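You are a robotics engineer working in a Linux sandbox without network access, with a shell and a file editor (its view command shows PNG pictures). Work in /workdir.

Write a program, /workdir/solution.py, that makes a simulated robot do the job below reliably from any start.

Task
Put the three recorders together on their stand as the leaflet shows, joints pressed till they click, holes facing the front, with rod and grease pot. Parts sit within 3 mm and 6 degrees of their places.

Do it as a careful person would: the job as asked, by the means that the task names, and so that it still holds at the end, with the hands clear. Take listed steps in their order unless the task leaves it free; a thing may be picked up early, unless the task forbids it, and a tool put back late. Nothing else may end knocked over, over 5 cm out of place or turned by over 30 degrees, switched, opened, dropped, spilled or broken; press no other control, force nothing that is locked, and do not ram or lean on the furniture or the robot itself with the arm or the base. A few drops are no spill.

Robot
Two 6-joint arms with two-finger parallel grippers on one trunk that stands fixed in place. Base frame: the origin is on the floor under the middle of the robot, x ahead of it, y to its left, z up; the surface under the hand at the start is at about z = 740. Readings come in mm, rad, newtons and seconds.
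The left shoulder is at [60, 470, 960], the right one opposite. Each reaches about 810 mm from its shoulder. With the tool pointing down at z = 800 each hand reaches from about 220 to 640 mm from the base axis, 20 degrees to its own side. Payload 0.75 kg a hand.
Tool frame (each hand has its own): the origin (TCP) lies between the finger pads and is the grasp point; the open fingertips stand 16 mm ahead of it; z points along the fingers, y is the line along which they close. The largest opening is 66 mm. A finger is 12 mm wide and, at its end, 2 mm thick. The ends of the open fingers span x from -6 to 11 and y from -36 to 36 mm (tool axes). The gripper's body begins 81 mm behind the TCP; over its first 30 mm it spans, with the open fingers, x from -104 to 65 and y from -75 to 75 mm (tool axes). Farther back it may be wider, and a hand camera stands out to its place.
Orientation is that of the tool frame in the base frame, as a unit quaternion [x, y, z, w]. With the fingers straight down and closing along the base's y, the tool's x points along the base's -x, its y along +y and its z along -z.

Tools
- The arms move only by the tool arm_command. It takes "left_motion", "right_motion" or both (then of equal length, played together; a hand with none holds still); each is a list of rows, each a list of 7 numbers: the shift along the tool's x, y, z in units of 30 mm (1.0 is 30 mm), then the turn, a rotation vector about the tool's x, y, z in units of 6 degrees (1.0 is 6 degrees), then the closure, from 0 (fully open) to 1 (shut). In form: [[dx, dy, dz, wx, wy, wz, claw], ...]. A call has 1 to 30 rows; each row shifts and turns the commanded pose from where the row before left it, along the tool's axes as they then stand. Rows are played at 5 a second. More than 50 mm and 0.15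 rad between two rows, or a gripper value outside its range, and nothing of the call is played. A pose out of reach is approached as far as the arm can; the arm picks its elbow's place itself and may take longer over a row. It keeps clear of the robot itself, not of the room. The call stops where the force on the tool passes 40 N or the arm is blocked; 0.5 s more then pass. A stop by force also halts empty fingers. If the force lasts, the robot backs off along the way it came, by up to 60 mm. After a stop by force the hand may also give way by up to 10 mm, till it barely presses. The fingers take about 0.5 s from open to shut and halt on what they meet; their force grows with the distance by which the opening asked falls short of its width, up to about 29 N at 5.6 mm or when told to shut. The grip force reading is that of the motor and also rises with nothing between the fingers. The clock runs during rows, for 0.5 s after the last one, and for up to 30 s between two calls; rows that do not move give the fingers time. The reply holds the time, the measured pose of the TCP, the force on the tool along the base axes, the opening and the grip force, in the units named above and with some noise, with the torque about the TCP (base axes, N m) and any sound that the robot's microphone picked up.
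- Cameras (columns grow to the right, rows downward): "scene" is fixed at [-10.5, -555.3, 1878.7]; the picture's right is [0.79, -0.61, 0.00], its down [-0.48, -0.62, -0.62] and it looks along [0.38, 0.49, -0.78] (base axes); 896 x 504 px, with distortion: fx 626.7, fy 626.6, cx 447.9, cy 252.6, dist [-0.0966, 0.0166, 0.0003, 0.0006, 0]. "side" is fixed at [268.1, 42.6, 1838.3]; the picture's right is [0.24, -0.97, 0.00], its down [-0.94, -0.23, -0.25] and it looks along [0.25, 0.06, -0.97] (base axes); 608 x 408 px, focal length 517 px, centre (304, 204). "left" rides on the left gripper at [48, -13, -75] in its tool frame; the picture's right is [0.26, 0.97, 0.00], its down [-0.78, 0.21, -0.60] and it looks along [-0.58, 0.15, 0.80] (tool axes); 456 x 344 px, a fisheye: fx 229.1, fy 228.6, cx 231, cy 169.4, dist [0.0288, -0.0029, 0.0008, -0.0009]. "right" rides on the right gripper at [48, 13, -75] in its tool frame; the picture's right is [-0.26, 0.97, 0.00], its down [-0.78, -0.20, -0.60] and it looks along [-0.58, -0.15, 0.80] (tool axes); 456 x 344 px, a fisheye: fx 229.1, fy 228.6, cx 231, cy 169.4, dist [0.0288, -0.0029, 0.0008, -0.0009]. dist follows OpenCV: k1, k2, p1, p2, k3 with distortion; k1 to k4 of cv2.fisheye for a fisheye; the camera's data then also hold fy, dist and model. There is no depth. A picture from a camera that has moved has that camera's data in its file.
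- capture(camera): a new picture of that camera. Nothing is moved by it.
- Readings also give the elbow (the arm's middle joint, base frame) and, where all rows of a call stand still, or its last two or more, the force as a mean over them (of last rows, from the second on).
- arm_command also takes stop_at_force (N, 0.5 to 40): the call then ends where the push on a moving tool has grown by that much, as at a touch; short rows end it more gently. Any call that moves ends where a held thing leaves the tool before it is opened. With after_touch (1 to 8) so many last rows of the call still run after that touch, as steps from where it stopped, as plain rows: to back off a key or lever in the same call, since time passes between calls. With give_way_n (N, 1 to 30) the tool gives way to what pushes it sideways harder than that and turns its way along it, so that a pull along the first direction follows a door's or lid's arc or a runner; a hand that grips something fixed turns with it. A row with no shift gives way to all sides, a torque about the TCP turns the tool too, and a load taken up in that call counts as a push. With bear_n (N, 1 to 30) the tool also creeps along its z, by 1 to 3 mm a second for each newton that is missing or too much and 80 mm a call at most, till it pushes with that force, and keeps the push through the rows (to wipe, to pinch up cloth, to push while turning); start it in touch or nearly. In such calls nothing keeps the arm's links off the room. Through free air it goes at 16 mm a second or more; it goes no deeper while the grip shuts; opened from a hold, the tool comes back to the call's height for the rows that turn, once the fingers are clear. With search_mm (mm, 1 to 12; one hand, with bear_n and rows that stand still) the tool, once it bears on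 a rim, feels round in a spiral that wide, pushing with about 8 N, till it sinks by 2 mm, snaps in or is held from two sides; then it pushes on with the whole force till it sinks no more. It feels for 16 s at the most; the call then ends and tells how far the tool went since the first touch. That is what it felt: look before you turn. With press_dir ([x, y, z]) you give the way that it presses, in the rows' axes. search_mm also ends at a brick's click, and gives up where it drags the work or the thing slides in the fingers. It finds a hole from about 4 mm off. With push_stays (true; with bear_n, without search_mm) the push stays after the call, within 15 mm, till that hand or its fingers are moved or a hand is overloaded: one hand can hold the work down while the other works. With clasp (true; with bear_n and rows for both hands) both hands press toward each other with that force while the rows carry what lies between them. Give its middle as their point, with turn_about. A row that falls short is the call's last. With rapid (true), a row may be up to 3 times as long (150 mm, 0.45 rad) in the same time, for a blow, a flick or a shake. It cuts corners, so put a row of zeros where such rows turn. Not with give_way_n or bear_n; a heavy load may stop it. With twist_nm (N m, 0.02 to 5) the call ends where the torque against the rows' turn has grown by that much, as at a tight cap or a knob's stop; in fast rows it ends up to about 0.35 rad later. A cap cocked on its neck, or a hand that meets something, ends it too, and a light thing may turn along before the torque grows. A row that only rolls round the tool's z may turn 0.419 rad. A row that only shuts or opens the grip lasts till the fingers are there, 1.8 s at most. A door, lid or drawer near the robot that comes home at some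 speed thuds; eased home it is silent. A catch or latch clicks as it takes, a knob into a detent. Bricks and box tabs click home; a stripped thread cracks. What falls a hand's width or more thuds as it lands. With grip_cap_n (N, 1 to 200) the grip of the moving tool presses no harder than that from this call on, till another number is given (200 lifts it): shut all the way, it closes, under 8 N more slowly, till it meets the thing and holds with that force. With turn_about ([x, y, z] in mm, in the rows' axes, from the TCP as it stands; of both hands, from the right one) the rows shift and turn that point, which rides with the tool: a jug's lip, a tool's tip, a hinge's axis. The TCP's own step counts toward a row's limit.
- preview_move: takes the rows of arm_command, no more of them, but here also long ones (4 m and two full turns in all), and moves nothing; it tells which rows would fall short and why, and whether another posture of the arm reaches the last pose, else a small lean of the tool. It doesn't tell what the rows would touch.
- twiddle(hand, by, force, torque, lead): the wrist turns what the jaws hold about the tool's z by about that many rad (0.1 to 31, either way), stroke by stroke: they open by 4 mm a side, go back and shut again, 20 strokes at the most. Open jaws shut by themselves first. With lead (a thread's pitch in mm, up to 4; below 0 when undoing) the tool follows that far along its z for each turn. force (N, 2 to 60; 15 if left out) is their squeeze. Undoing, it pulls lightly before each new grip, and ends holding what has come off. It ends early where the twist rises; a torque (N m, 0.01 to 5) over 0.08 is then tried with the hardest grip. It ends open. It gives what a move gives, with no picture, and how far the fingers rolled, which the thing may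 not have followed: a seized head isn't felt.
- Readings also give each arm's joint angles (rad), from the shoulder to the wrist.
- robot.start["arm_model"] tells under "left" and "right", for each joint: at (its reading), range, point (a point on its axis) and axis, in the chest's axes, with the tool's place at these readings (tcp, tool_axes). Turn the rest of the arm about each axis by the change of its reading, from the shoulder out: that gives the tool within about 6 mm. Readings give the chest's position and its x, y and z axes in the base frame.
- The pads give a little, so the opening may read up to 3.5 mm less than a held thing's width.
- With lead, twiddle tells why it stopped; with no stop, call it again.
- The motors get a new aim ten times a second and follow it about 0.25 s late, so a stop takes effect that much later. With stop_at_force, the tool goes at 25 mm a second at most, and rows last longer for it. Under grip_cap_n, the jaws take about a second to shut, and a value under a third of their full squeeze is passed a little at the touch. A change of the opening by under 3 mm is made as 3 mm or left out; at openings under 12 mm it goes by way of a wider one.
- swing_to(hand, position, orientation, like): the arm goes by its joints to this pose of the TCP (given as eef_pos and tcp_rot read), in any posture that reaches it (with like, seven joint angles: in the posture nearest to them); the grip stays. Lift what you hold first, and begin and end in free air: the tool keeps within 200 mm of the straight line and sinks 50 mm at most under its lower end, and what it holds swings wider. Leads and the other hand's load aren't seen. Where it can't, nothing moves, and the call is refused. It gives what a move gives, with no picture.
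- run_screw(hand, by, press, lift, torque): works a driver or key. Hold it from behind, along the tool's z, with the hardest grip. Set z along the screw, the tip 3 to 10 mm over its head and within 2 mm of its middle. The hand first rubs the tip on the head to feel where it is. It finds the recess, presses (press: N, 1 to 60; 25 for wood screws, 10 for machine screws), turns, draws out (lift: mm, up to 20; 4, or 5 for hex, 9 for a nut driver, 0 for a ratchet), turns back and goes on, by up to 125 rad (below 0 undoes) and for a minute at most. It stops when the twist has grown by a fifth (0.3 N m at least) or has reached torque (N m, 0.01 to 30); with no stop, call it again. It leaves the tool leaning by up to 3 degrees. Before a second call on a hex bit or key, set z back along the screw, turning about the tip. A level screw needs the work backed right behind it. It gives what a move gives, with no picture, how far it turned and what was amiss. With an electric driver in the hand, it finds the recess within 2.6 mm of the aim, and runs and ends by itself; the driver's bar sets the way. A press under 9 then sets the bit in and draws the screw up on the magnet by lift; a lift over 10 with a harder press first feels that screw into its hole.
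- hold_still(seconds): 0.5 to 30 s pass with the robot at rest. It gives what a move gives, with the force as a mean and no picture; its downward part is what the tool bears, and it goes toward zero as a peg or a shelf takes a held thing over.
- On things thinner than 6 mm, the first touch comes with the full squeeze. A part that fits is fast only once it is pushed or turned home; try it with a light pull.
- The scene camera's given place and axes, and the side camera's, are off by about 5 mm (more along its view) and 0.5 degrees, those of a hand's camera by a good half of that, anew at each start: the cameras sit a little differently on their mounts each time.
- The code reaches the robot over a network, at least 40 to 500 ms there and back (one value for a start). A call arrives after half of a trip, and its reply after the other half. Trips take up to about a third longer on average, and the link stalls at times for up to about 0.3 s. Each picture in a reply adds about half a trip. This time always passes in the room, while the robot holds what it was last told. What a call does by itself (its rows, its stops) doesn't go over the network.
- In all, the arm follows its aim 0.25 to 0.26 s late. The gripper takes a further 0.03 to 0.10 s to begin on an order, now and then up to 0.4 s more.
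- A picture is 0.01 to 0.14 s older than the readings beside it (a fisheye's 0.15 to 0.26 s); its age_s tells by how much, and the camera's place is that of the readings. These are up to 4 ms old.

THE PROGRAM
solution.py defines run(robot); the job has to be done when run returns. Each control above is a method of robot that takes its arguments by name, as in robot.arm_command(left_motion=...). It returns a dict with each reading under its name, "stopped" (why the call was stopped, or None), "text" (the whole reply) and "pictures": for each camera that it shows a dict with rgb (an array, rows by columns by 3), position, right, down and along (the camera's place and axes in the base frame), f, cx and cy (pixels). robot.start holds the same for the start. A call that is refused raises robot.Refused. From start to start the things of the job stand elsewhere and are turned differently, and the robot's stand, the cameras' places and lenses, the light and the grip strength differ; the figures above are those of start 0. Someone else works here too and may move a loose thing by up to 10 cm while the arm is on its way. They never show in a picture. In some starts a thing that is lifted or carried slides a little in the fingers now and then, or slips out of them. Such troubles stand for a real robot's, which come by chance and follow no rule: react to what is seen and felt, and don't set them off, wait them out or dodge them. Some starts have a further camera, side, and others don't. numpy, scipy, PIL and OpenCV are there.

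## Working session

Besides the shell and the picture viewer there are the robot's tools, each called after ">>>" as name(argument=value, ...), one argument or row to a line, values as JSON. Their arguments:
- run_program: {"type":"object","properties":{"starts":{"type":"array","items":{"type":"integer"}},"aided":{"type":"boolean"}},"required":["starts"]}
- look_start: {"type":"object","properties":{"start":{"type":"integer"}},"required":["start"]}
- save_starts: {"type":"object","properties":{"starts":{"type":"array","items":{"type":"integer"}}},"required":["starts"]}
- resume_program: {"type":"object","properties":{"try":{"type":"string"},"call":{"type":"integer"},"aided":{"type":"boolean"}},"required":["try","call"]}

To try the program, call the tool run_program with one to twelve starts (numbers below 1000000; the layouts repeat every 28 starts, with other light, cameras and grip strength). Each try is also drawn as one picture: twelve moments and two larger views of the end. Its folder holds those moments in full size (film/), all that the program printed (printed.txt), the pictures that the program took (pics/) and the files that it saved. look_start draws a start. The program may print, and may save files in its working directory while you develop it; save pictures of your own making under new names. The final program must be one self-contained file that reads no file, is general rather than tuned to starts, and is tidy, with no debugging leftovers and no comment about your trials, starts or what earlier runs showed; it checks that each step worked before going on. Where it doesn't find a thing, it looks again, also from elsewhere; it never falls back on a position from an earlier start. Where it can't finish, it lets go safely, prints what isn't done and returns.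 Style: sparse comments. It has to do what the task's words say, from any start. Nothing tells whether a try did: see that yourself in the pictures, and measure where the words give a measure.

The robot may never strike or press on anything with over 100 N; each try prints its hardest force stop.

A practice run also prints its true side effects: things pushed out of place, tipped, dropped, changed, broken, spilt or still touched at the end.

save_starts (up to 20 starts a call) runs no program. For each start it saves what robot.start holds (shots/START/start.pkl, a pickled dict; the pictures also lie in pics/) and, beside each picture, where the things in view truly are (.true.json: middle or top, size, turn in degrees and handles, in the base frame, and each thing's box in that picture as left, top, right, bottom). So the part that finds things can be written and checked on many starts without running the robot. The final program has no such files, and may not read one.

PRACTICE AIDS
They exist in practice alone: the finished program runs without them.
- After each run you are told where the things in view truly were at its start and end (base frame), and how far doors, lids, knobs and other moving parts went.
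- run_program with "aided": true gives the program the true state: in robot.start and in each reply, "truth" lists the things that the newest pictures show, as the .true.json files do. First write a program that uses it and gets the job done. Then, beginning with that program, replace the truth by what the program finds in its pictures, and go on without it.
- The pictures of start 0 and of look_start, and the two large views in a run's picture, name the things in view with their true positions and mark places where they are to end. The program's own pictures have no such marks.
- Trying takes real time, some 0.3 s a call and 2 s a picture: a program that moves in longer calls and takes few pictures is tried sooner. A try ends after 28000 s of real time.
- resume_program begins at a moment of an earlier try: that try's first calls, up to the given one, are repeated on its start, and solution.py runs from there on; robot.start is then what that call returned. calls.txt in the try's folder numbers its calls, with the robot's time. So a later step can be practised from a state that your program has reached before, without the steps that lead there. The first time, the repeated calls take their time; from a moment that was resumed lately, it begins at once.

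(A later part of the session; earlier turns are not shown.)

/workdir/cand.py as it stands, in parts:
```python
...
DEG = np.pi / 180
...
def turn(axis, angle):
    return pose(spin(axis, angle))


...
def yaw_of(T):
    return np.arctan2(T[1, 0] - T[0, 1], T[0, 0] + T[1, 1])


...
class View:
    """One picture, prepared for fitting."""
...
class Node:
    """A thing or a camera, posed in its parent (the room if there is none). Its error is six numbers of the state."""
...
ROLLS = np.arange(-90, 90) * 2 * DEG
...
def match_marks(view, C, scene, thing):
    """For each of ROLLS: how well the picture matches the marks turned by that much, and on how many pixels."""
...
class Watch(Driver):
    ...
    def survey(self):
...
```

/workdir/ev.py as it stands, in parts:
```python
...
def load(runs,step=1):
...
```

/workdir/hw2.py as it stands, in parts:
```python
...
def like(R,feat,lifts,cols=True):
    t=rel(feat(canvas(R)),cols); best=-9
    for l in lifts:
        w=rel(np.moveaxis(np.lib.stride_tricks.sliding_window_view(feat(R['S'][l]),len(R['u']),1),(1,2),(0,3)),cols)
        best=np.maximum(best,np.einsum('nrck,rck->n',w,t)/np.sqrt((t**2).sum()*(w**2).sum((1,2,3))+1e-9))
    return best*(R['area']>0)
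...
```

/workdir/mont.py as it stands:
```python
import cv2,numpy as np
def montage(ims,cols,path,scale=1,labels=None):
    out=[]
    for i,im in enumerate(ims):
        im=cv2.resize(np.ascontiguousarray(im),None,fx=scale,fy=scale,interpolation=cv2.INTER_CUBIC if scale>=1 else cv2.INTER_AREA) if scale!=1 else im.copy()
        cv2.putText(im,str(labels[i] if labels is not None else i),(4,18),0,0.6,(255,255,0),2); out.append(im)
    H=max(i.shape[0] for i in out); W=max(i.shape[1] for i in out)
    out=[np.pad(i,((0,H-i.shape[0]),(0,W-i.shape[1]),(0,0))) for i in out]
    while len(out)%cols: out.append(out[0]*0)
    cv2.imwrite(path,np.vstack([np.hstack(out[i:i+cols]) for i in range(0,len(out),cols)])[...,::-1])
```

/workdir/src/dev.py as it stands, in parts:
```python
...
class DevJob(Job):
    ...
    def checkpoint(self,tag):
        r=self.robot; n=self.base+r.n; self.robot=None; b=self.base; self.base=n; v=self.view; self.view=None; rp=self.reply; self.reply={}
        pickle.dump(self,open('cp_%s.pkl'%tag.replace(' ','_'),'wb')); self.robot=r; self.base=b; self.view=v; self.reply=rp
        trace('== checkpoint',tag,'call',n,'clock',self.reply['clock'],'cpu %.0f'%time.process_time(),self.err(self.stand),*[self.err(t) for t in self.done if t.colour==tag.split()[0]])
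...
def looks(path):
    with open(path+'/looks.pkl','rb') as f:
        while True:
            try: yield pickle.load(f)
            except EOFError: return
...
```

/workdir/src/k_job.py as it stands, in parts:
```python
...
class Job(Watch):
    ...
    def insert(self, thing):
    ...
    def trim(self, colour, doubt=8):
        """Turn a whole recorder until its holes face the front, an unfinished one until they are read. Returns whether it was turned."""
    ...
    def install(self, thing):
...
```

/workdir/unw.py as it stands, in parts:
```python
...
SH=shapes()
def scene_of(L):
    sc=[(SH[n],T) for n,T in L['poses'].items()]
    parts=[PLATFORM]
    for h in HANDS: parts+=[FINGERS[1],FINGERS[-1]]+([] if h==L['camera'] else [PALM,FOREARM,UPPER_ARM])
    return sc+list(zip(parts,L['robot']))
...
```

View /tmp/b.png

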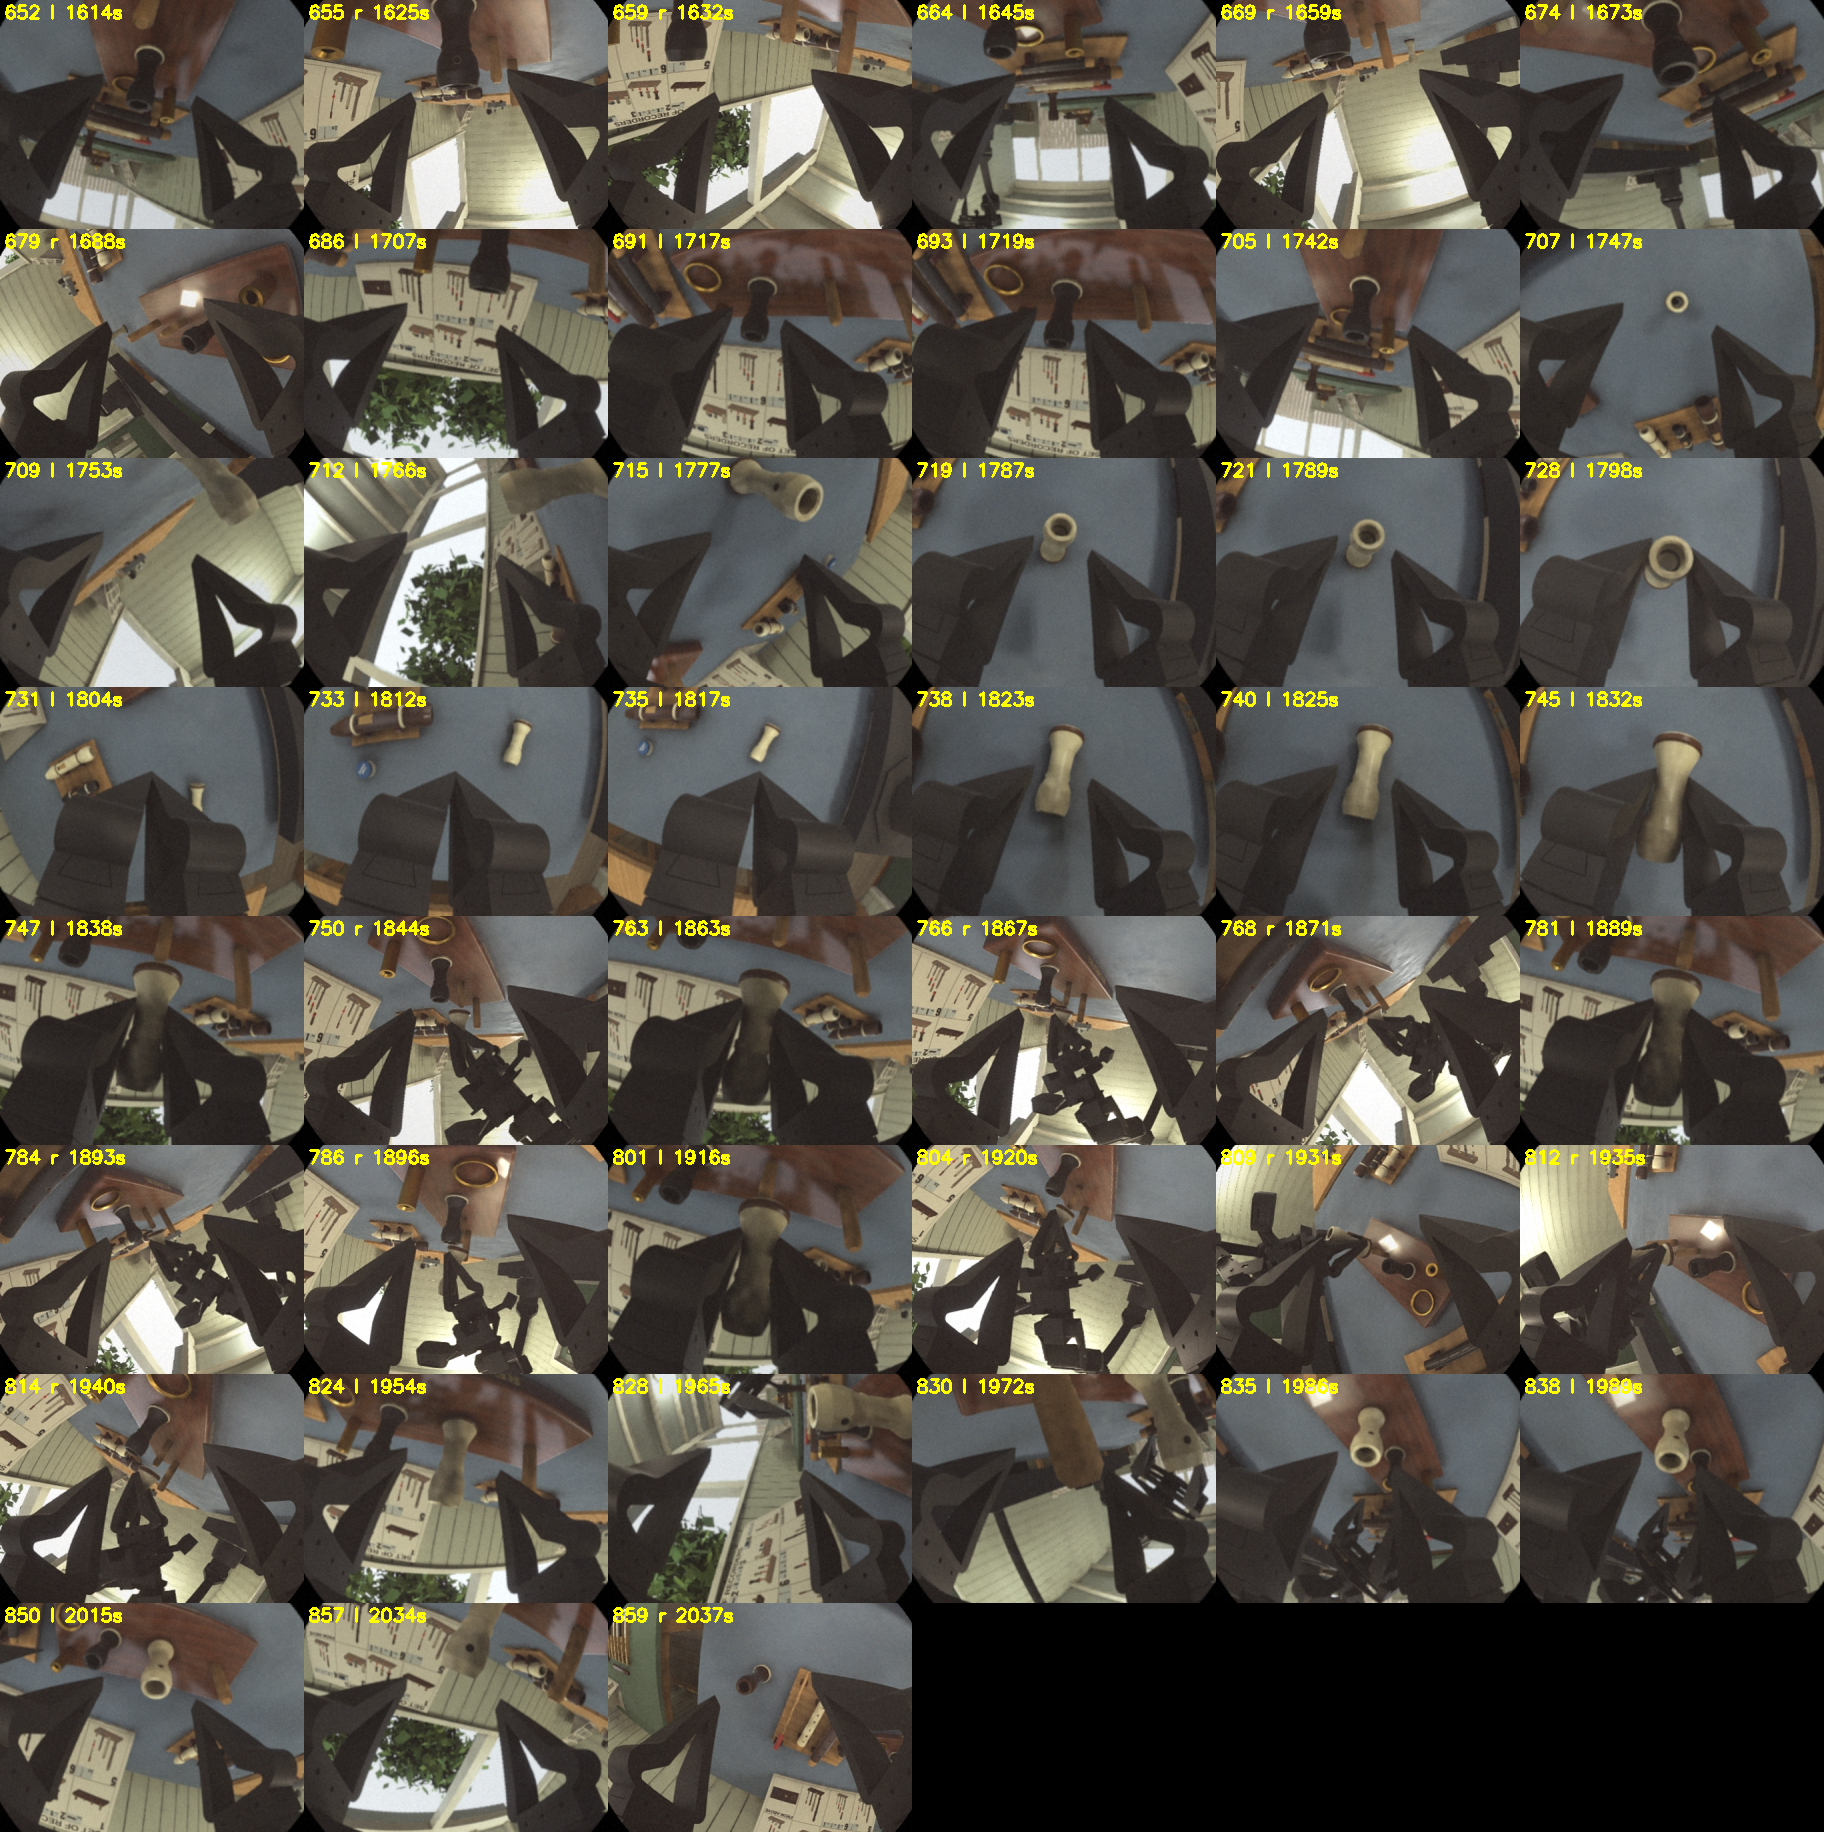

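View /tmp/c.png

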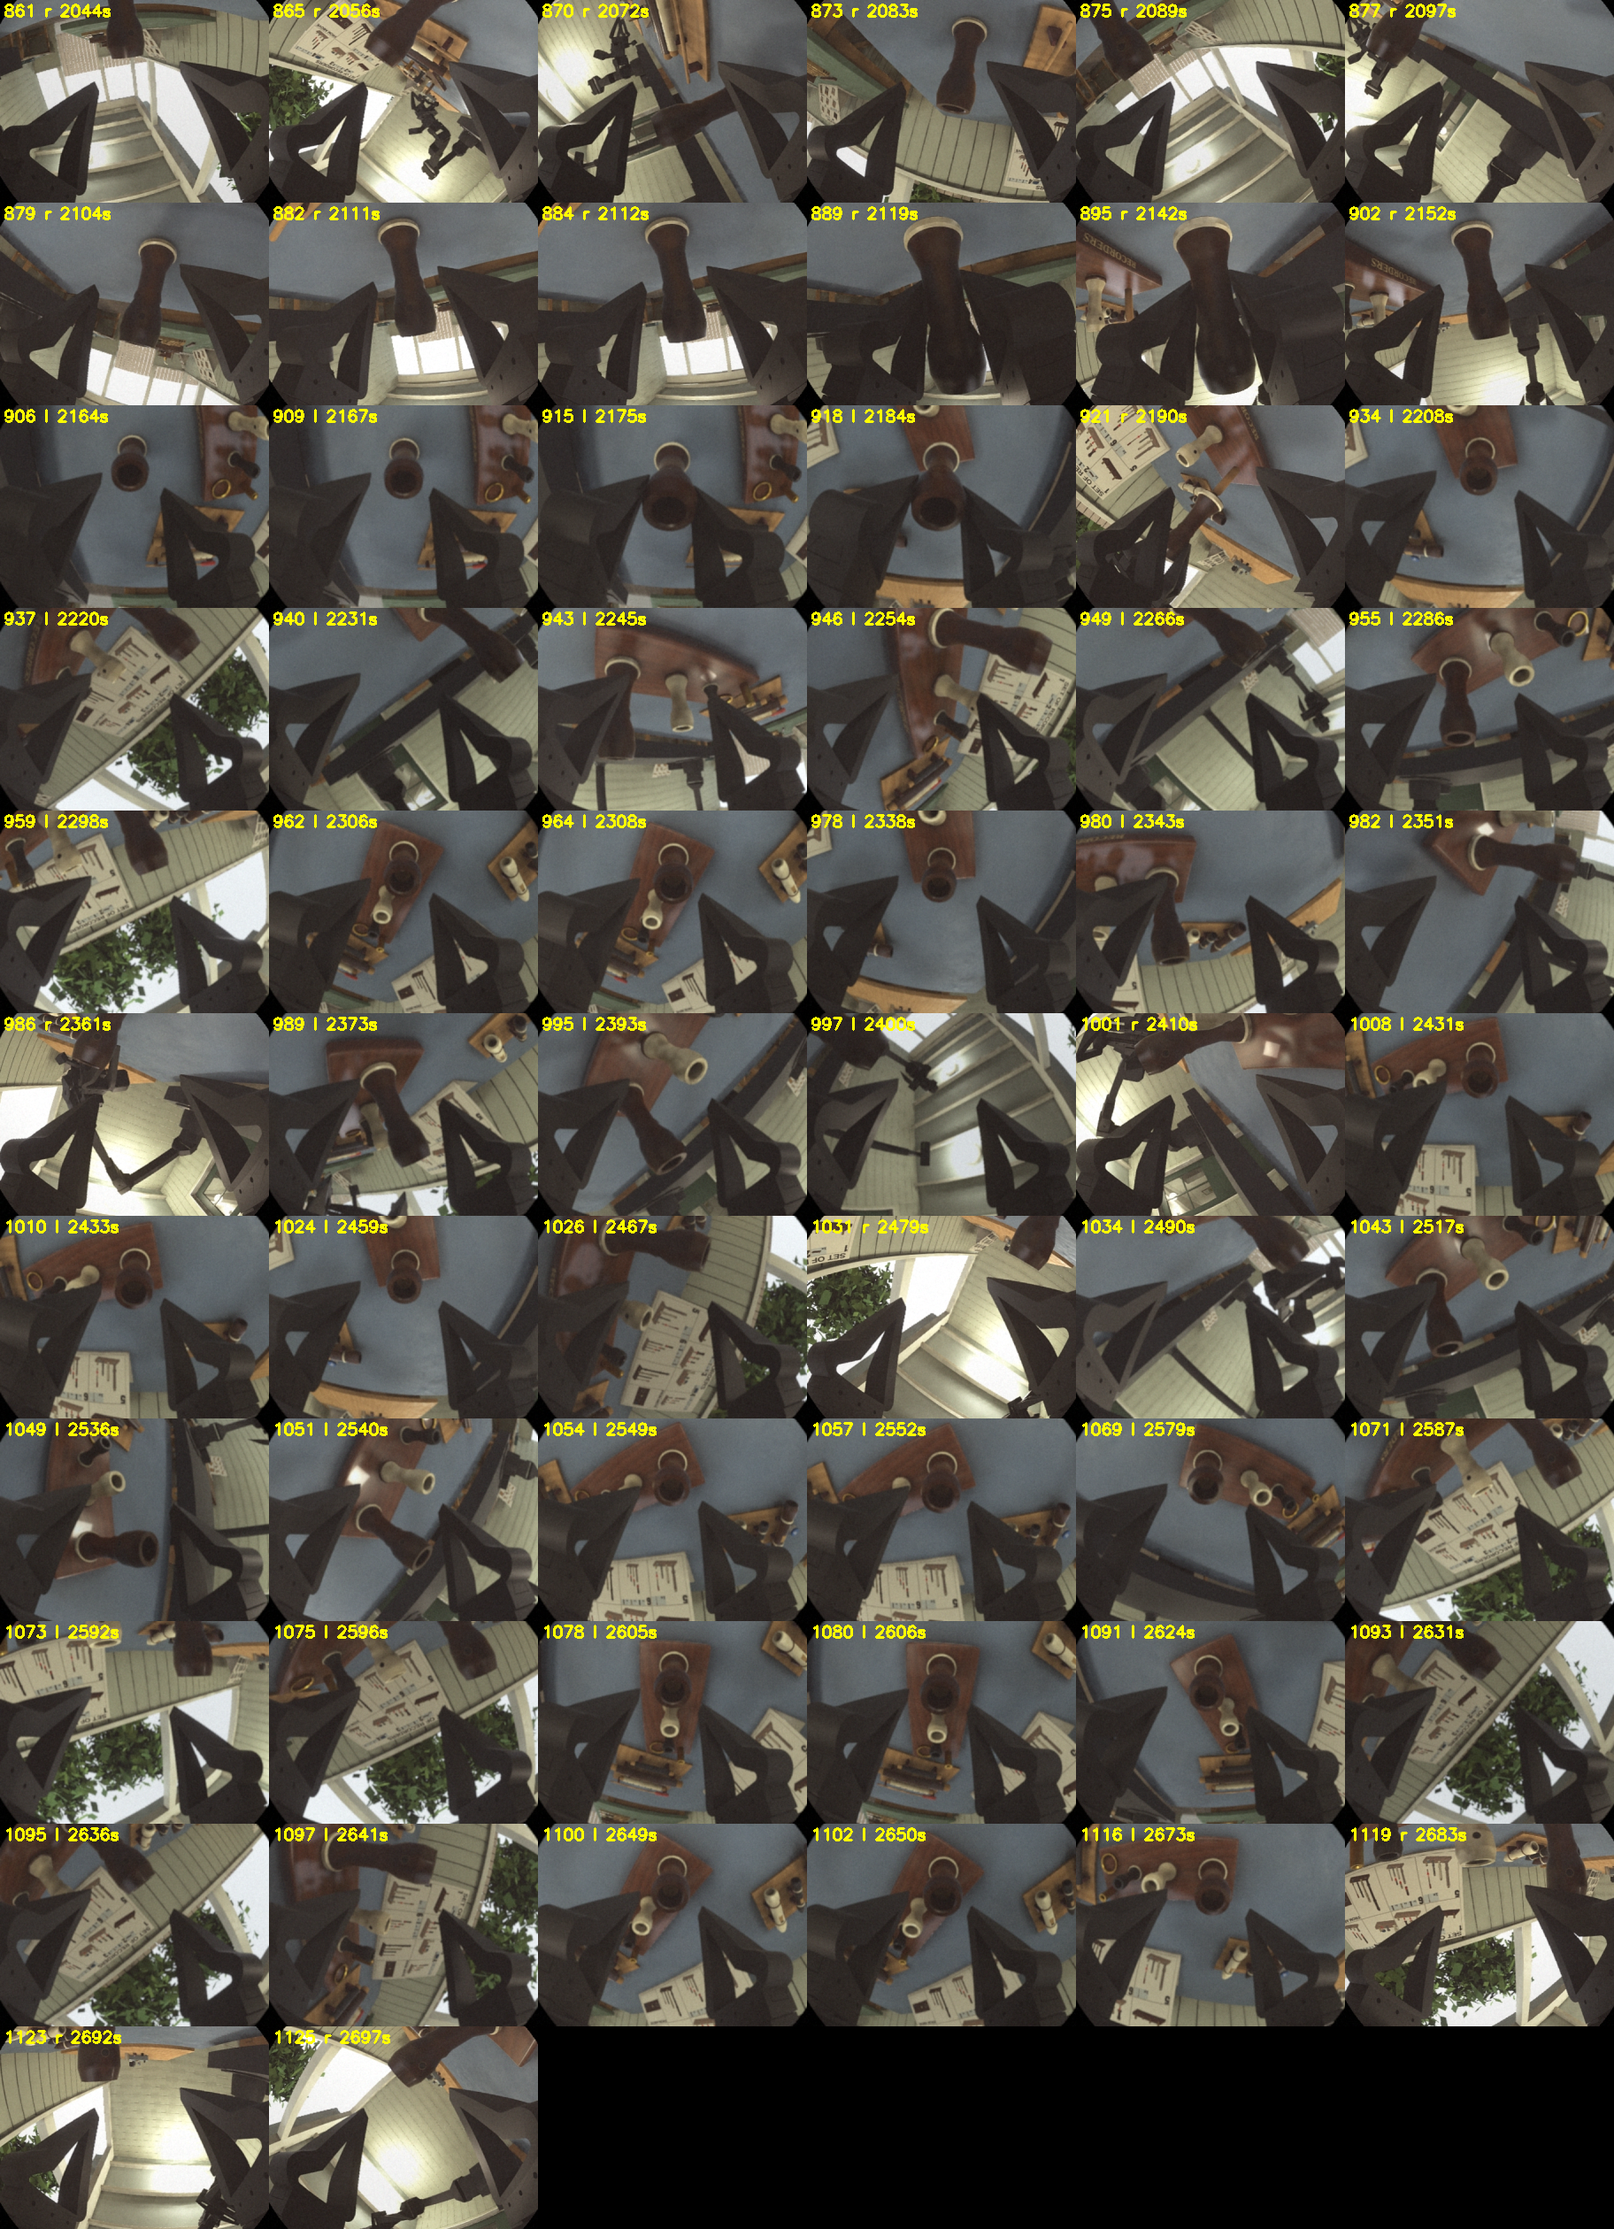

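```bash
cd /workdir; sed -n '/^def mark_templates/,/^def match_marks/p;/^def shades/,/^$/p;/^def correlate/,/^$/p;/^def warmth/,/^$/p' src/f_find.py | head -90; cat hw4.py | head -50; for d in runs/03[4-6]_* runs/045_*; do echo -n "$(basename $d):$(grep -c capture $d/calls.txt) "; done
```

```text
def mark_templates(colour, half, angle, u, v, blur):
    """A hole or window as it may look, over the surface offsets u (round) and v (along)."""
    body = PALETTE[PAINT[colour]]
    if angle is None:
        rho = np.hypot(u, v)[..., None] / half
        looks = [((0.8, 1.3), 1), ((0.8, 1.0), 0)] if colour != "cream" else [((0.3, 1.0), 0)]
        canvases = [body * np.where(rho < 1, a, np.where(rho < 1.33, b * np.array([1.06, 1, 0.94]) ** warm, 1)) for (a, b), warm in looks]
    else:
        window = (np.abs(v) < half) & (np.abs(u) < angle * (1 - 0.09 * v / half))
        slot = (v >= half) & (v < 1.5 * half) & (np.abs(u) < 0.78 * angle)
        canvases = [np.where(window[..., None], PALETTE[PAINT["cork"]], np.where(slot[..., None], PALETTE[PAINT["dark"]], body))]
    return np.array([cv2.GaussianBlur(c.astype(np.float32), (0, 0), blur[0], sigmaY=blur[1]) for c in canvases])


def shades(rgb):
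def shades(rgb):
    return tones(rgb) * (1, 0.35, 0.2)
    return tones(rgb) * (1, 0.35, 0.2)



def warmth(rgb):
def warmth(rgb):
    """Red against blue: a white highlight leaves that as it is."""
    """Red against blue: a white highlight leaves that as it is."""
    return rgb[..., :1].astype(np.float32) - rgb[..., 2:]
    return rgb[..., :1].astype(np.float32) - rgb[..., 2:]



def relief(patches):
    """Patches (..., rows, columns, tones) without the streaks and bands of plain shading."""
    patches = patches - patches.mean(-2, keepdims=True)
    patches = patches - patches.mean(-3, keepdims=True)
    saddle = np.outer(*(np.linspace(-1, 1, n) for n in patches.shape[-3:-1]))[..., None]
    return patches - saddle * (patches * saddle).sum((-3, -2), keepdims=True) / (saddle ** 2).sum()


def correlate(strip, templates):
def correlate(strip, templates):
    """How well the best of the templates matches at each place along a strip."""
    """How well the best of the templates matches at each place along a strip."""
    windows = relief(np.moveaxis(np.lib.stride_tricks.sliding_window_view(strip, templates.shape[2], 1), (1, 2), (0, 3)))
    windows = relief(np.moveaxis(np.lib.stride_tricks.sliding_window_view(strip, templates.shape[2], 1), (1, 2), (0, 3)))
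    templates = relief(templates)
    templates = relief(templates)
    energy = np.outer((templates ** 2).sum((1, 2, 3)), (windows ** 2).sum((1, 2, 3)) + 1e-9)
    energy = np.outer((templates ** 2).sum((1, 2, 3)), (windows ** 2).sum((1, 2, 3)) + 1e-9)
    return (np.einsum("nrck,trck->tn", windows, templates) / np.sqrt(energy)).max(0)
    return (np.einsum("nrck,trck->tn", windows, templates) / np.sqrt(energy)).max(0)



def match_marks(view, C, scene, thing):
from hw2 import *
L=(0,-0.6,0.6,-1.8,1.8)
for nm,f in (('A',lambda R:like(R,A,L)),('max',lambda R:np.maximum(like(R,A,L),like(R,B,L))),('max.05',lambda R:np.maximum(like(R,A,L),like(R,B,L)-0.05)),('max3',lambda R:np.maximum(like(R,A,(0,-1.8,1.8)),like(R,B,(0,-1.8,1.8))))):
    o=judge(nm,f); az=np.array([R['az'] for R in rows]); px=np.array([R['area'].max() for R in rows])
    for c in SIZES:
        s=c
        for lo,hi in ((0,10),(10,20),(20,30),(30,90)):
            m=np.isfinite(o[:,0])&(abs(az)>=lo)&(abs(az)<hi)&np.array([R['colour']==c for R in rows])
            if m.any(): s+='  az%d: n%d rms %.1f max %.1f bias %.1f'%(lo,m.sum(),np.sqrt((o[m,0]**2).mean()),abs(o[m,0]).max(),(o[m,0]*np.sign(az[m])).mean())
        print('   ',s)
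    z=o[:,0]/np.sqrt(0.5+225/px+(az/20)**2+(10*np.maximum(0.9-o[:,1],0))**2); print('  z rms %.2f max %.1f'%(np.sqrt(np.nanmean(z**2)),np.nanmax(abs(z))))
    for R,x in zip(rows,o):
        if nm=='max' and x[2]>0.62 and not x[1]>x[2]: print('     false',R['run'],R['n'],R['colour'],'az %.0f'%R['az'],x)
034_start101:199 034_start105:192 034_start88:240 034_start96:212 035_start103:176 035_start111:149 035_start85:160 035_start86:171 035_start97:172 035_start98:193 036_start84:155 036_start87:179 036_start89:147 036_start90:157 036_start91:178 036_start92:167 036_start94:147 045_start121:176 045_start123:171 045_start127:217 045_start128:169 045_start130:439 045_start132:191 045_start134:190 045_start135:178 045_start136:177 045_start137:204 
```

```bash
cd /workdir && cat > /tmp/z.py <<'EOF'
import glob,os,sys,cv2,numpy as np; sys.path.insert(0,'/workdir')
from mont import montage
d='/workdir/runs/045_start130'
caps=[int(l.split()[0]) for l in open(d+'/calls.txt') if 'capture' in l]
P=dict(zip(caps,sorted(glob.glob(d+'/pics/*.png'),key=lambda p:int(os.path.basename(p).split('_')[0]))[4:]))
S=[(655,230,85),(659,117,60),(669,170,55),(674,235,85),(686,275,60),(1123,165,35),(1073,325,45),(1097,320,70)]
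ims=[]
for n,x,y in S:
    im=cv2.imread(P[n])[...,::-1].astype(np.float32); y=max(y,45); c=im[y-45:y+45,x-45:x+45]
    dark=c[c.mean(2)<70]; g=c.mean(2); hp=(g-cv2.GaussianBlur(g,(0,0),1.5))[g<60]
    print(n,os.path.basename(P[n]),'level',dark.mean(0).round(),'grain %.2f'%(1.48*np.median(abs(hp))))
    ims.append(cv2.resize(np.clip((c-15)*4,0,255).astype(np.uint8),None,fx=4,fy=4,interpolation=cv2.INTER_CUBIC))
montage(ims,4,'/tmp/z.png',labels=[s[0] for s in S])
EOF
python3 /tmp/z.py; sed -n '/    def view(/,/^$/p' src/e_world.py; sed -n '/^class View/,/^class /p' src/*.py | head -60; sed -n '/^def tones/,/^$/p' src/*.py
```

```text
655 717_right.png level [54. 45. 41.] grain 2.55
659 721_right.png level [54. 46. 41.] grain 2.51
669 732_right.png level [55. 46. 41.] grain 2.59
674 737_left.png level [52. 42. 37.] grain 2.60
686 749_left.png level [46. 40. 36.] grain 2.41
1123 1195_right.png level [62. 50. 44.] grain 2.38
1073 1144_left.png level [55. 45. 40.] grain 2.25
1097 1169_left.png level [67. 59. 49.] grain 6.99
    def view(self, camera, picture):
        view = View(camera, picture)
        if camera in HANDS:
            arm = self.arms[camera]
            # A picture's pose is finer than the arm's own reading.
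            arm.trim = inv(arm.read) @ view.read @ inv(self.mounts[camera])
            arm.refresh()
        return view

class View:
    """One picture, prepared for fitting."""

    def __init__(self, camera, picture):
        self.camera = camera
        self.rgb = np.asarray(picture["rgb"], np.float32)
        self.lens = Lens(picture)
        self.read = picture_pose(picture)

    def project(self, C, points):
        return self.lens.project((points - C[:3, 3]) @ C[:3, :3])

    def rays(self, C, pixels):
        return self.lens.rays(pixels) @ C[:3, :3].T

    def inside(self, pixels, margin=5):
        ok = np.all((pixels > margin) & (pixels < self.lens.size - 1 - margin), -1)
        if self.lens.fisheye:
            ok &= np.linalg.norm(pixels - self.lens.c, axis=-1) < 0.52 * self.lens.size[0] - margin
        return ok


def match_edge(profile, colours):
    """For each step along profiles across edges: the fraction of a pixel to a peak, and its likeness to the change of colours."""
    light = colours ** GAMMA
    level = light[:, 2:6].mean(1, keepdims=True) + 20 ** GAMMA
    blur = np.exp(-(np.arange(-4, 5)[:, None] - np.arange(-3, 4)) ** 2 / 1.6 - np.arange(-3, 4) ** 2 / 12)

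    def correlate(seen, wanted):
        windows = np.lib.stride_tricks.sliding_window_view(np.diff(seen, axis=1), 9, axis=1)
        template = blur @ np.diff(wanted, axis=1)
        return np.einsum("nsck,nkc->ns", windows, template), windows, np.sqrt((template ** 2).sum((1, 2)))[:, None]

    strength = correlate(profile ** GAMMA / level @ OPPONENT.T, light / level @ OPPONENT.T)[0]
    likeness, windows, size = correlate(tones(profile), tones(colours))
    energy = np.einsum("nsck,k->ns", windows ** 2, np.array([0.2, 0.5, 0.8, 1, 1, 1, 0.8, 0.5, 0.2]))
    likeness *= (size > 0.2) / np.maximum(size, 0.2) / np.sqrt(energy + (0.03 + 0.06 * size) ** 2)
    a, b, c = strength[:, :-2], strength[:, 1:-1], strength[:, 2:]
    fraction = 0.5 * (a - c) / np.minimum(a - 2 * b + c, -1e-9)
    return np.where((b > a) & (b >= c) & (b > 0), [fraction, np.clip((likeness[:, 1:-1] - 0.45) / 0.35, 0, 1)], 0)


class Edges:
def tones(rgb):
    """Brightness and two colour axes, in which shading matters little."""
    return np.log(np.asarray(rgb, np.float32) + 20) @ OPPONENT.T
```

View /tmp/z.png

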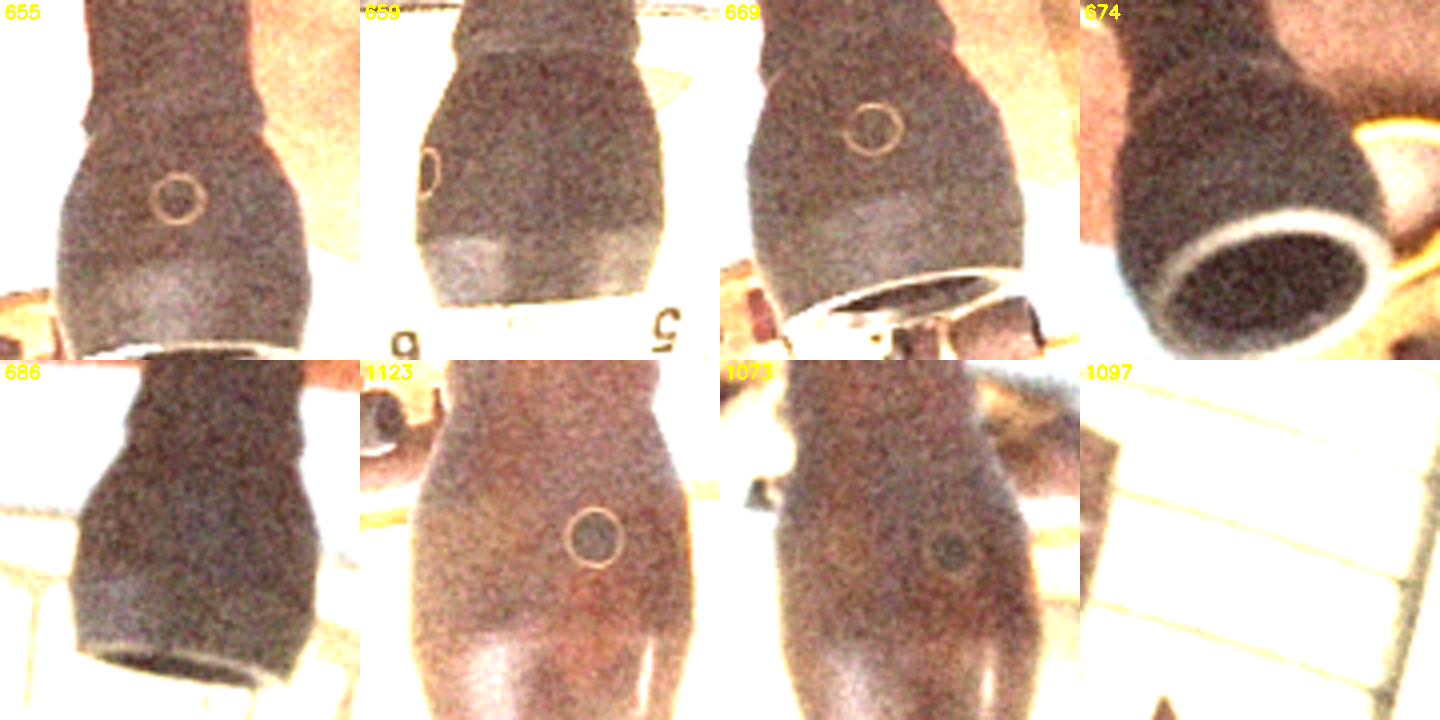

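```bash
cd /workdir && cat >> src/dev.py <<'EOF'
class StackJob(DevJob):
    budget=46
    def capture(self,camera):
        v=super().capture(camera)
        if getattr(self,'focus',None) and 'cream' not in self.focus:
            t=self.things[self.focus]; more=[self.robot.capture(camera=camera)['pictures'][camera] for _ in range(3)]
            self.pending=dict(n=self.robot.n,thing=t.name,first=v.rgb.astype(np.uint8),more=more)
        return v
    def look(self,camera):
        self.pending=None; seen=super().look(camera)
        if self.pending:
            with open('stacks.pkl','ab') as f: pickle.dump(self.pending,f)
            self.budget-=1
            if self.budget<0: raise RuntimeError('enough')
        return seen
def stacktest(robot):
    J=StackJob(robot)
    try:
        J.survey(); J.checkpoint('survey')
        for n in ('black foot','brown foot'):
            J.budget=22
            try: J.install(J.things[n]); J.checkpoint(n); J.trim(n.split()[0])
            except RuntimeError as e: print(e)
            J.focus=None
    except Exception: traceback.print_exc(file=sys.stdout)
EOF
cat > solution.py <<'EOF'
import sys; sys.path.insert(0,'/workdir/src')
from dev import *
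def run(robot):
    stacktest(robot)
EOF
cat hr.py | head -60; echo ----; cat rolls.py | head -40; ls runs/*/looks.pkl | wc -l
```

```text
from rolls import *
rows=[]
for r,L,t,like,px,dt in run(sorted(glob.glob('runs/01[4-9]*')),['foot']):
    if r.endswith('017_start13') and L['n']>500: continue
    if abs(t.pose[2,2])<0.9: continue
    near=abs(ROLLS)<7*DEG; far=(abs(ROLLS)>14*DEG)&(px>40)
    e=apply(inv(t.pose),L['C'][:3,3]); z=marks(t.colour,'foot')[0][0]
    k=np.flatnonzero(near)[like[near].argmax()]
    rows.append((r,L['n'],t.colour,np.degrees(np.arctan2(e[0],-e[1])),np.degrees(np.arctan2(e[2]-z,np.hypot(e[0],e[1]))),np.linalg.norm(e-z*EZ),px[near].min(),like[k],ROLLS[k]/DEG,like[far].max() if far.any() else 0,px.max()))
pickle.dump(rows,open('hr.pkl','wb'))
for c in SIZES:
  print(c)
  for lo,hi in ((30,60),(60,100),(100,150),(150,220),(220,2000)):
    tr=np.array([x[7] for x in rows if x[2]==c and lo<=x[6]<hi]); fa=np.array([x[9] for x in rows if x[2]==c and lo<=x[10]<hi and x[9]>0])
    print('  px',lo,hi,'true n',len(tr),np.percentile(tr,[0,10,25,50,90]) if len(tr) else '','false max n',len(fa),np.percentile(fa,[50,90,100]) if len(fa) else '')
for x in rows:
    if x[6]>90 and x[7]<0.55 or x[9]>0.55: print('%s#%d %s az %4.0f el %4.0f d %3.0f px %4.0f like %.2f err %5.1f other %.2f %d'%x)
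----
from unw import *
import glob
class Th: pass
def run(runs,kinds):
  for r in [r for r in runs if os.path.exists(r+'/looks.pkl')]:
    for L in looks(r):
      if L['camera'] not in HANDS: continue
      for n in L['seen']:
        if n.split()[-1] not in kinds: continue
        t=Node(n,SH[n]); t.local=L['poses'][n]; tr=L['truth'].get(n)
        if tr is None: continue
        if abs(t.local[2,2])>0.98: t.local=t.local@turn(2,tr['yaw']*DEG-yaw_of(t.local))
        elif n in L['held']: continue
        v=View(L['camera'],L['picture']); t0=time.time()
        like,px=match_marks(v,L['C'],scene_of(L),t)
        if px.max()>0: yield r,L,t,like,px,time.time()-t0
if __name__=='__main__':
  res={}
  for r,L,t,like,px,dt in run(sum([sorted(glob.glob('runs/'+a+'*')) for a in sys.argv[2:]],[]),sys.argv[1].split(',')):
    near=abs(ROLLS)<7*DEG; far=(abs(ROLLS)>14*DEG)&(px>0)
    e=apply(inv(t.pose),L['C'][:3,3])
    k=np.flatnonzero(near)[like[near].argmax()]; a,b,c=like[k-1:k+2]
    err=(ROLLS[k]/DEG+(a-c)/(a-2*b+c-1e-9)) if px[k-1:k+2].min()>0 else np.nan
    res.setdefault(t.name,[]).append('%s#%d az%4.0f px%4.0f true %.2f err %4.1f | px%4.0f other %.2f'%(r[5:].replace('_start',':'),L['n'],np.degrees(np.arctan2(e[0],-e[1])),px[90],b,err,px.max(),like[far].max() if far.any() else 0))
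  for n,l in sorted(res.items()):
    print(n); print('\n'.join('   '.join(l[i:i+2]) for i in range(0,min(len(l),int(30)),2)))
41
```

>>> run_program(
  starts=[130],
  aided=true,
)

```text
start 130: the program ran to its end; ended at 468 s after 239 calls; force stops 0; side effects: none; picture: runs/046_start130/film.png
truly, at the start (base frame, mm): recorder stand middle [489.0, 92.0, 783.0], turned -71.0 degrees; brown foot joint middle [446.0, -360.0, 792.0], turned 172.0 degrees; cream foot joint middle [354.0, 433.0, 776.0], turned -54.0 degrees; black foot joint middle [553.0, -315.0, 767.0], turned -173.0 degrees; cleaning rod middle [508.0, -262.0, 772.0], turned -90.0 degrees; cork grease pot middle [648.0, 523.0, 750.0], turned 56.0 degrees; brown middle joint middle [509.0, -152.0, 772.0], turned -90.0 degrees; brown head joint middle [624.0, 444.0, 772.0], turned -83.0 degrees; cream middle joint middle [508.0, -207.0, 772.0], turned -90.0 degrees; cream head joint middle [641.0, 310.0, 772.0], turned -83.0 degrees; black middle joint middle [508.0, -97.0, 772.0], turned -90.0 degrees; black head joint middle [633.0, 374.0, 772.0], turned -83.0 degrees; short felted rest middle [633.0, 377.0, 755.0], turned -83.0 degrees; long felted rest middle [511.0, -176.0, 756.0], turned -90.0 degrees
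truly, at the end (base frame, mm): recorder stand middle [490.0, 93.0, 783.0], turned -71.0 degrees; brown foot joint middle [461.0, 176.0, 816.0], turned -70.0 degrees; cream foot joint middle [354.0, 433.0, 776.0], turned -54.0 degrees; black foot joint middle [505.0, 49.0, 791.0], turned -65.0 degrees; cleaning rod middle [508.0, -262.0, 772.0], turned -90.0 degrees; cork grease pot middle [648.0, 523.0, 750.0], turned 56.0 degrees; brown middle joint middle [509.0, -152.0, 772.0], turned -90.0 degrees; brown head joint middle [624.0, 444.0, 772.0], turned -83.0 degrees; cream middle joint middle [508.0, -207.0, 772.0], turned -90.0 degrees; cream head joint middle [641.0, 310.0, 772.0], turned -83.0 degrees; black middle joint middle [508.0, -97.0, 772.0], turned -90.0 degrees; black head joint middle [633.0, 374.0, 772.0], turned -83.0 degrees; short felted rest middle [633.0, 377.0, 755.0], turned -83.0 degrees; long felted rest middle [511.0, -176.0, 756.0], turned -90.0 degrees; recorder leaflet middle [821.0, -7.0, 873.0], turned -80.0 degrees
```

```bash
cd /workdir && cp old/final3/solution.py solution.py; d=$(ls -d runs/046*); grep "marks\|face\|MISS\|askew\|checkpoint" $d/dev.txt | cut -c1-150 | head -120
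```

```text
    == checkpoint survey call 39 clock 106.7 cpu 16 [stand [-10.6   5.4   0. ] tilt 0.0/0 yaw -71.1/-71.0]
    face black foot table ('0.24', 'right')
    marks black foot px 0/254 at 174 like 0.00 odds 0.06
    face black foot table ('0.34', 'right')
    marks black foot px 195/217 at -174 like 0.56 odds 0.09
    face black foot table ('0.31', 'right')
    marks black foot px 126/169 at -172 like 0.74 odds 0.96
    face black foot held ('0.00', 'left')
    == checkpoint black foot call 85 clock 194.8 cpu 31 [stand [-11.3   4.2   0. ] tilt 0.0/0 yaw -71.1/-71.0] [black foot [0.3 0.  0.2] tilt 0.2/0 ya
    face black foot stand ('1.23', 'left')
    marks black foot px 272/275 at 6 like 0.63 odds 0.99
    askew black [6.53] 0.0 [np.float64(1.2)]
    face brown foot table ('0.40', 'right')
    marks brown foot px 0/343 at 166 like 0.00 odds 0.32
    face brown foot table ('0.56', 'right')
    marks brown foot px 0/268 at -106 like 0.00 odds 0.33
    face brown foot table ('0.64', 'right')
    marks brown foot px 0/285 at 128 like 0.00 odds 0.37
    face brown foot table ('0.58', 'right')
    marks brown foot px 241/264 at 172 like 0.52 odds 0.24
    face brown foot table ('0.41', 'right')
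    marks brown foot px 0/264 at 166 like 0.00 odds 0.47
    face brown foot table ('0.64', 'right')
    marks brown foot px 285/285 at 172 like 0.54 odds 0.72
    face brown foot table ('0.88', 'right')
    marks brown foot px 311/318 at 172 like 0.59 odds 0.96
    == checkpoint brown foot call 193 clock 388.3 cpu 53 [stand [-10.8   4.4   0. ] tilt 0.0/0 yaw -70.9/-71.0] [brown foot [0.1 0.7 0.3] tilt 0.2/0 y
    face brown foot stand ('0.43', 'right')
    marks brown foot px 0/249 at -6 like 0.00 odds 0.53
    face brown foot stand ('0.63', 'left')
    marks brown foot px 0/280 at 146 like 0.00 odds 0.49
    face brown foot stand ('0.83', 'left')
    marks brown foot px 0/256 at -6 like 0.00 odds 0.16
    face brown foot stand ('0.55', 'left')
    marks brown foot px 0/241 at -6 like 0.00 odds 0.30
    face brown foot stand ('0.36', 'left')
    marks brown foot px 0/342 at -6 like 0.00 odds 0.42
    face brown foot stand ('0.51', 'right')
    marks brown foot px 0/260 at -6 like 0.00 odds 0.83
    face brown foot stand ('1.01', 'left')
    marks brown foot px 287/287 at 2 like 0.64 odds 0.97
    askew brown [1.39] 0.0 [np.float64(1.1)]
```

```bash
cd /workdir && cat unw.py | head -30; cat > stk.py <<'EOF'
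from rolls import *
d='runs/046_start130'
S={}
with open(d+'/stacks.pkl','rb') as f:
    while True:
        try: s=pickle.load(f); S[s['n']]=s
        except EOFError: break
for L in looks(d):
    s=S.get(L['n'])
    if not s: continue
    n=s['thing']; t=Node(n,SH[n]); t.local=L['poses'][n]; tr=L['truth'].get(n)
    if not tr: continue
    t.local=t.local@turn(2,tr['yaw']*DEG-yaw_of(t.local))
    v=View(L['camera'],L['picture']); ims=[s['first'].astype(np.float32)]+[np.asarray(p['rgb'],np.float32) for p in s['more']]
    sh=[np.round(cv2.phaseCorrelate(ims[-1].mean(2),i.mean(2))[0],2) for i in ims[:1]]
    out=''
    for nm,im in (('first',ims[0]),('last',ims[-1]),('blur.7',cv2.GaussianBlur(ims[-1],(0,0),0.7)),('blur1',cv2.GaussianBlur(ims[-1],(0,0),1.0)),('two',np.mean(ims[2:],0)),('four',np.mean(ims,0)),('four.7',cv2.GaussianBlur(np.mean(ims,0),(0,0),0.7))):
        v.rgb=im; like,px=match_marks(v,L['C'],scene_of(L),t)
        near=abs(ROLLS)<7*DEG; far=(abs(ROLLS)>14*DEG)&(px>40)
        out+=' %s %.2f/%.2f'%(nm,like[near].max(),like[far].max() if far.any() else 0)
    print(L['n'],L['camera'][0],n[:5],n in L['seen'],'px %3.0f'%px[90],out,*sh)
EOF
python3 stk.py
```

```text
import sys; sys.path.insert(0,'src')
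from dev import *
SH=shapes()
def scene_of(L):
    sc=[(SH[n],T) for n,T in L['poses'].items()]
    parts=[PLATFORM]
    for h in HANDS: parts+=[FINGERS[1],FINGERS[-1]]+([] if h==L['camera'] else [PALM,FOREARM,UPPER_ARM])
    return sc+list(zip(parts,L['robot']))
def unwrap(L,name,mm=0.25,span=75):
    v=View(L['camera'],L['picture']); T=L['poses'][name]; s=SH[name][0]; C=L['C']
    first,last=np.argmin(s.z+1e-2*(s.r==0)-1e-3*s.r),np.argmax(s.z)+1
    z=np.arange(1,s.z.max()-1,mm); r=np.interp(z,s.z[first:last],s.r[first:last])
    a=(np.arange(-span,span,1.0)-90)*DEG
    P=apply(T,(heading(a)[None]*r[:,None,None]+z[:,None,None]*EZ).reshape(-1,3))
    px=v.project(C,P); d=cast(scene_of(L),C[:3,3],unit(P-C[:3,3]))[0]
    ok=(d>np.linalg.norm(P-C[:3,3],axis=1)-1)&v.inside(px,1)
    e=apply(inv(T),C[:3,3])
    return sample(v.rgb,px.reshape(len(z),-1,2)),ok.reshape(len(z),-1),z,e
def stretch(im,ok):
    lo,hi=np.percentile(im[ok],[1,95]); return (np.clip((im-lo)/(hi-lo+1e-6)*200+20,0,255)*ok[...,None]).astype(np.uint8),lo,hi
47 r black True px   0  first 0.00/0.26 last 0.00/0.33 blur.7 0.00/0.37 blur1 0.00/0.40 two 0.00/0.29 four 0.00/0.28 four.7 0.00/0.33 [ 0.01 -0.07]
53 r black True px 198  first 0.57/0.46 last 0.55/0.67 blur.7 0.64/0.71 blur1 0.68/0.72 two 0.60/0.63 four 0.68/0.58 four.7 0.75/0.59 [0.01 0.06]
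58 r black True px 130  first 0.73/0.45 last 0.55/0.39 blur.7 0.56/0.36 blur1 0.51/0.33 two 0.61/0.56 four 0.70/0.51 four.7 0.68/0.49 [0.04 0.01]
93 l black True px 272  first 0.62/0.48 last 0.63/0.20 blur.7 0.74/0.29 blur1 0.78/0.37 two 0.65/0.21 four 0.72/0.30 four.7 0.77/0.36 [0.02 0.12]
100 r brown True px   0  first 0.00/0.25 last 0.00/0.29 blur.7 0.00/0.38 blur1 0.00/0.43 two 0.00/0.27 four 0.00/0.30 four.7 0.00/0.35 [0.3  0.33]
106 r brown True px 245  first 0.33/0.28 last 0.49/0.29 blur.7 0.63/0.32 blur1 0.71/0.36 two 0.64/0.25 four 0.66/0.27 four.7 0.76/0.35 [ 0.   -0.01]
113 r brown True px   0  first 0.00/0.30 last 0.00/0.21 blur.7 0.00/0.27 blur1 0.00/0.30 two 0.00/0.27 four 0.00/0.27 four.7 0.00/0.37 [0.12 0.15]
120 r brown True px 241  first 0.52/0.25 last 0.60/0.26 blur.7 0.75/0.36 blur1 0.83/0.43 two 0.71/0.33 four 0.77/0.43 four.7 0.86/0.55 [-0.   -0.11]
125 r brown True px   0  first 0.00/0.29 last 0.00/0.39 blur.7 0.00/0.52 blur1 0.00/0.59 two 0.00/0.32 four 0.00/0.19 four.7 0.00/0.26 [0.04 0.09]
134 r brown True px 285  first 0.54/0.27 last 0.53/0.23 blur.7 0.67/0.31 blur1 0.75/0.36 two 0.59/0.23 four 0.68/0.27 four.7 0.77/0.35 [-0.03 -0.08]
139 r brown True px 311  first 0.59/0.27 last 0.61/0.19 blur.7 0.73/0.25 blur1 0.79/0.30 two 0.70/0.19 four 0.75/0.21 four.7 0.83/0.27 [ 0.02 -0.01]
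199 r brown True px   0  first 0.00/0.36 last 0.00/0.35 blur.7 0.00/0.41 blur1 0.00/0.43 two 0.00/0.42 four 0.00/0.41 four.7 0.00/0.46 [0.01 0.1 ]
209 l brown True px 273  first 0.44/0.28 last 0.40/0.29 blur.7 0.52/0.37 blur1 0.58/0.43 two 0.48/0.27 four 0.63/0.31 four.7 0.72/0.38 [ 0.06 -0.16]
216 l brown True px   0  first 0.00/0.29 last 0.00/0.35 blur.7 0.00/0.47 blur1 0.00/0.54 two 0.00/0.30 four 0.00/0.42 four.7 0.00/0.54 [0.03 0.09]
221 l brown True px   0  first 0.00/0.24 last 0.00/0.30 blur.7 0.00/0.33 blur1 0.00/0.29 two 0.00/0.24 four 0.00/0.23 four.7 0.00/0.29 [0.03 0.06]
226 l brown True px   0  first 0.00/0.22 last 0.00/0.25 blur.7 0.00/0.34 blur1 0.00/0.39 two 0.00/0.25 four 0.00/0.29 four.7 0.00/0.40 [0.   0.08]
231 r brown True px   0  first 0.00/0.38 last 0.00/0.31 blur.7 0.00/0.37 blur1 0.00/0.40 two 0.00/0.35 four 0.00/0.40 four.7 0.00/0.49 [-0.1  -0.03]
239 l brown True px 287  first 0.63/0.26 last 0.57/0.28 blur.7 0.65/0.36 blur1 0.68/0.40 two 0.68/0.27 four 0.78/0.29 four.7 0.83/0.38 [ 0.02 -0.1 ]
```

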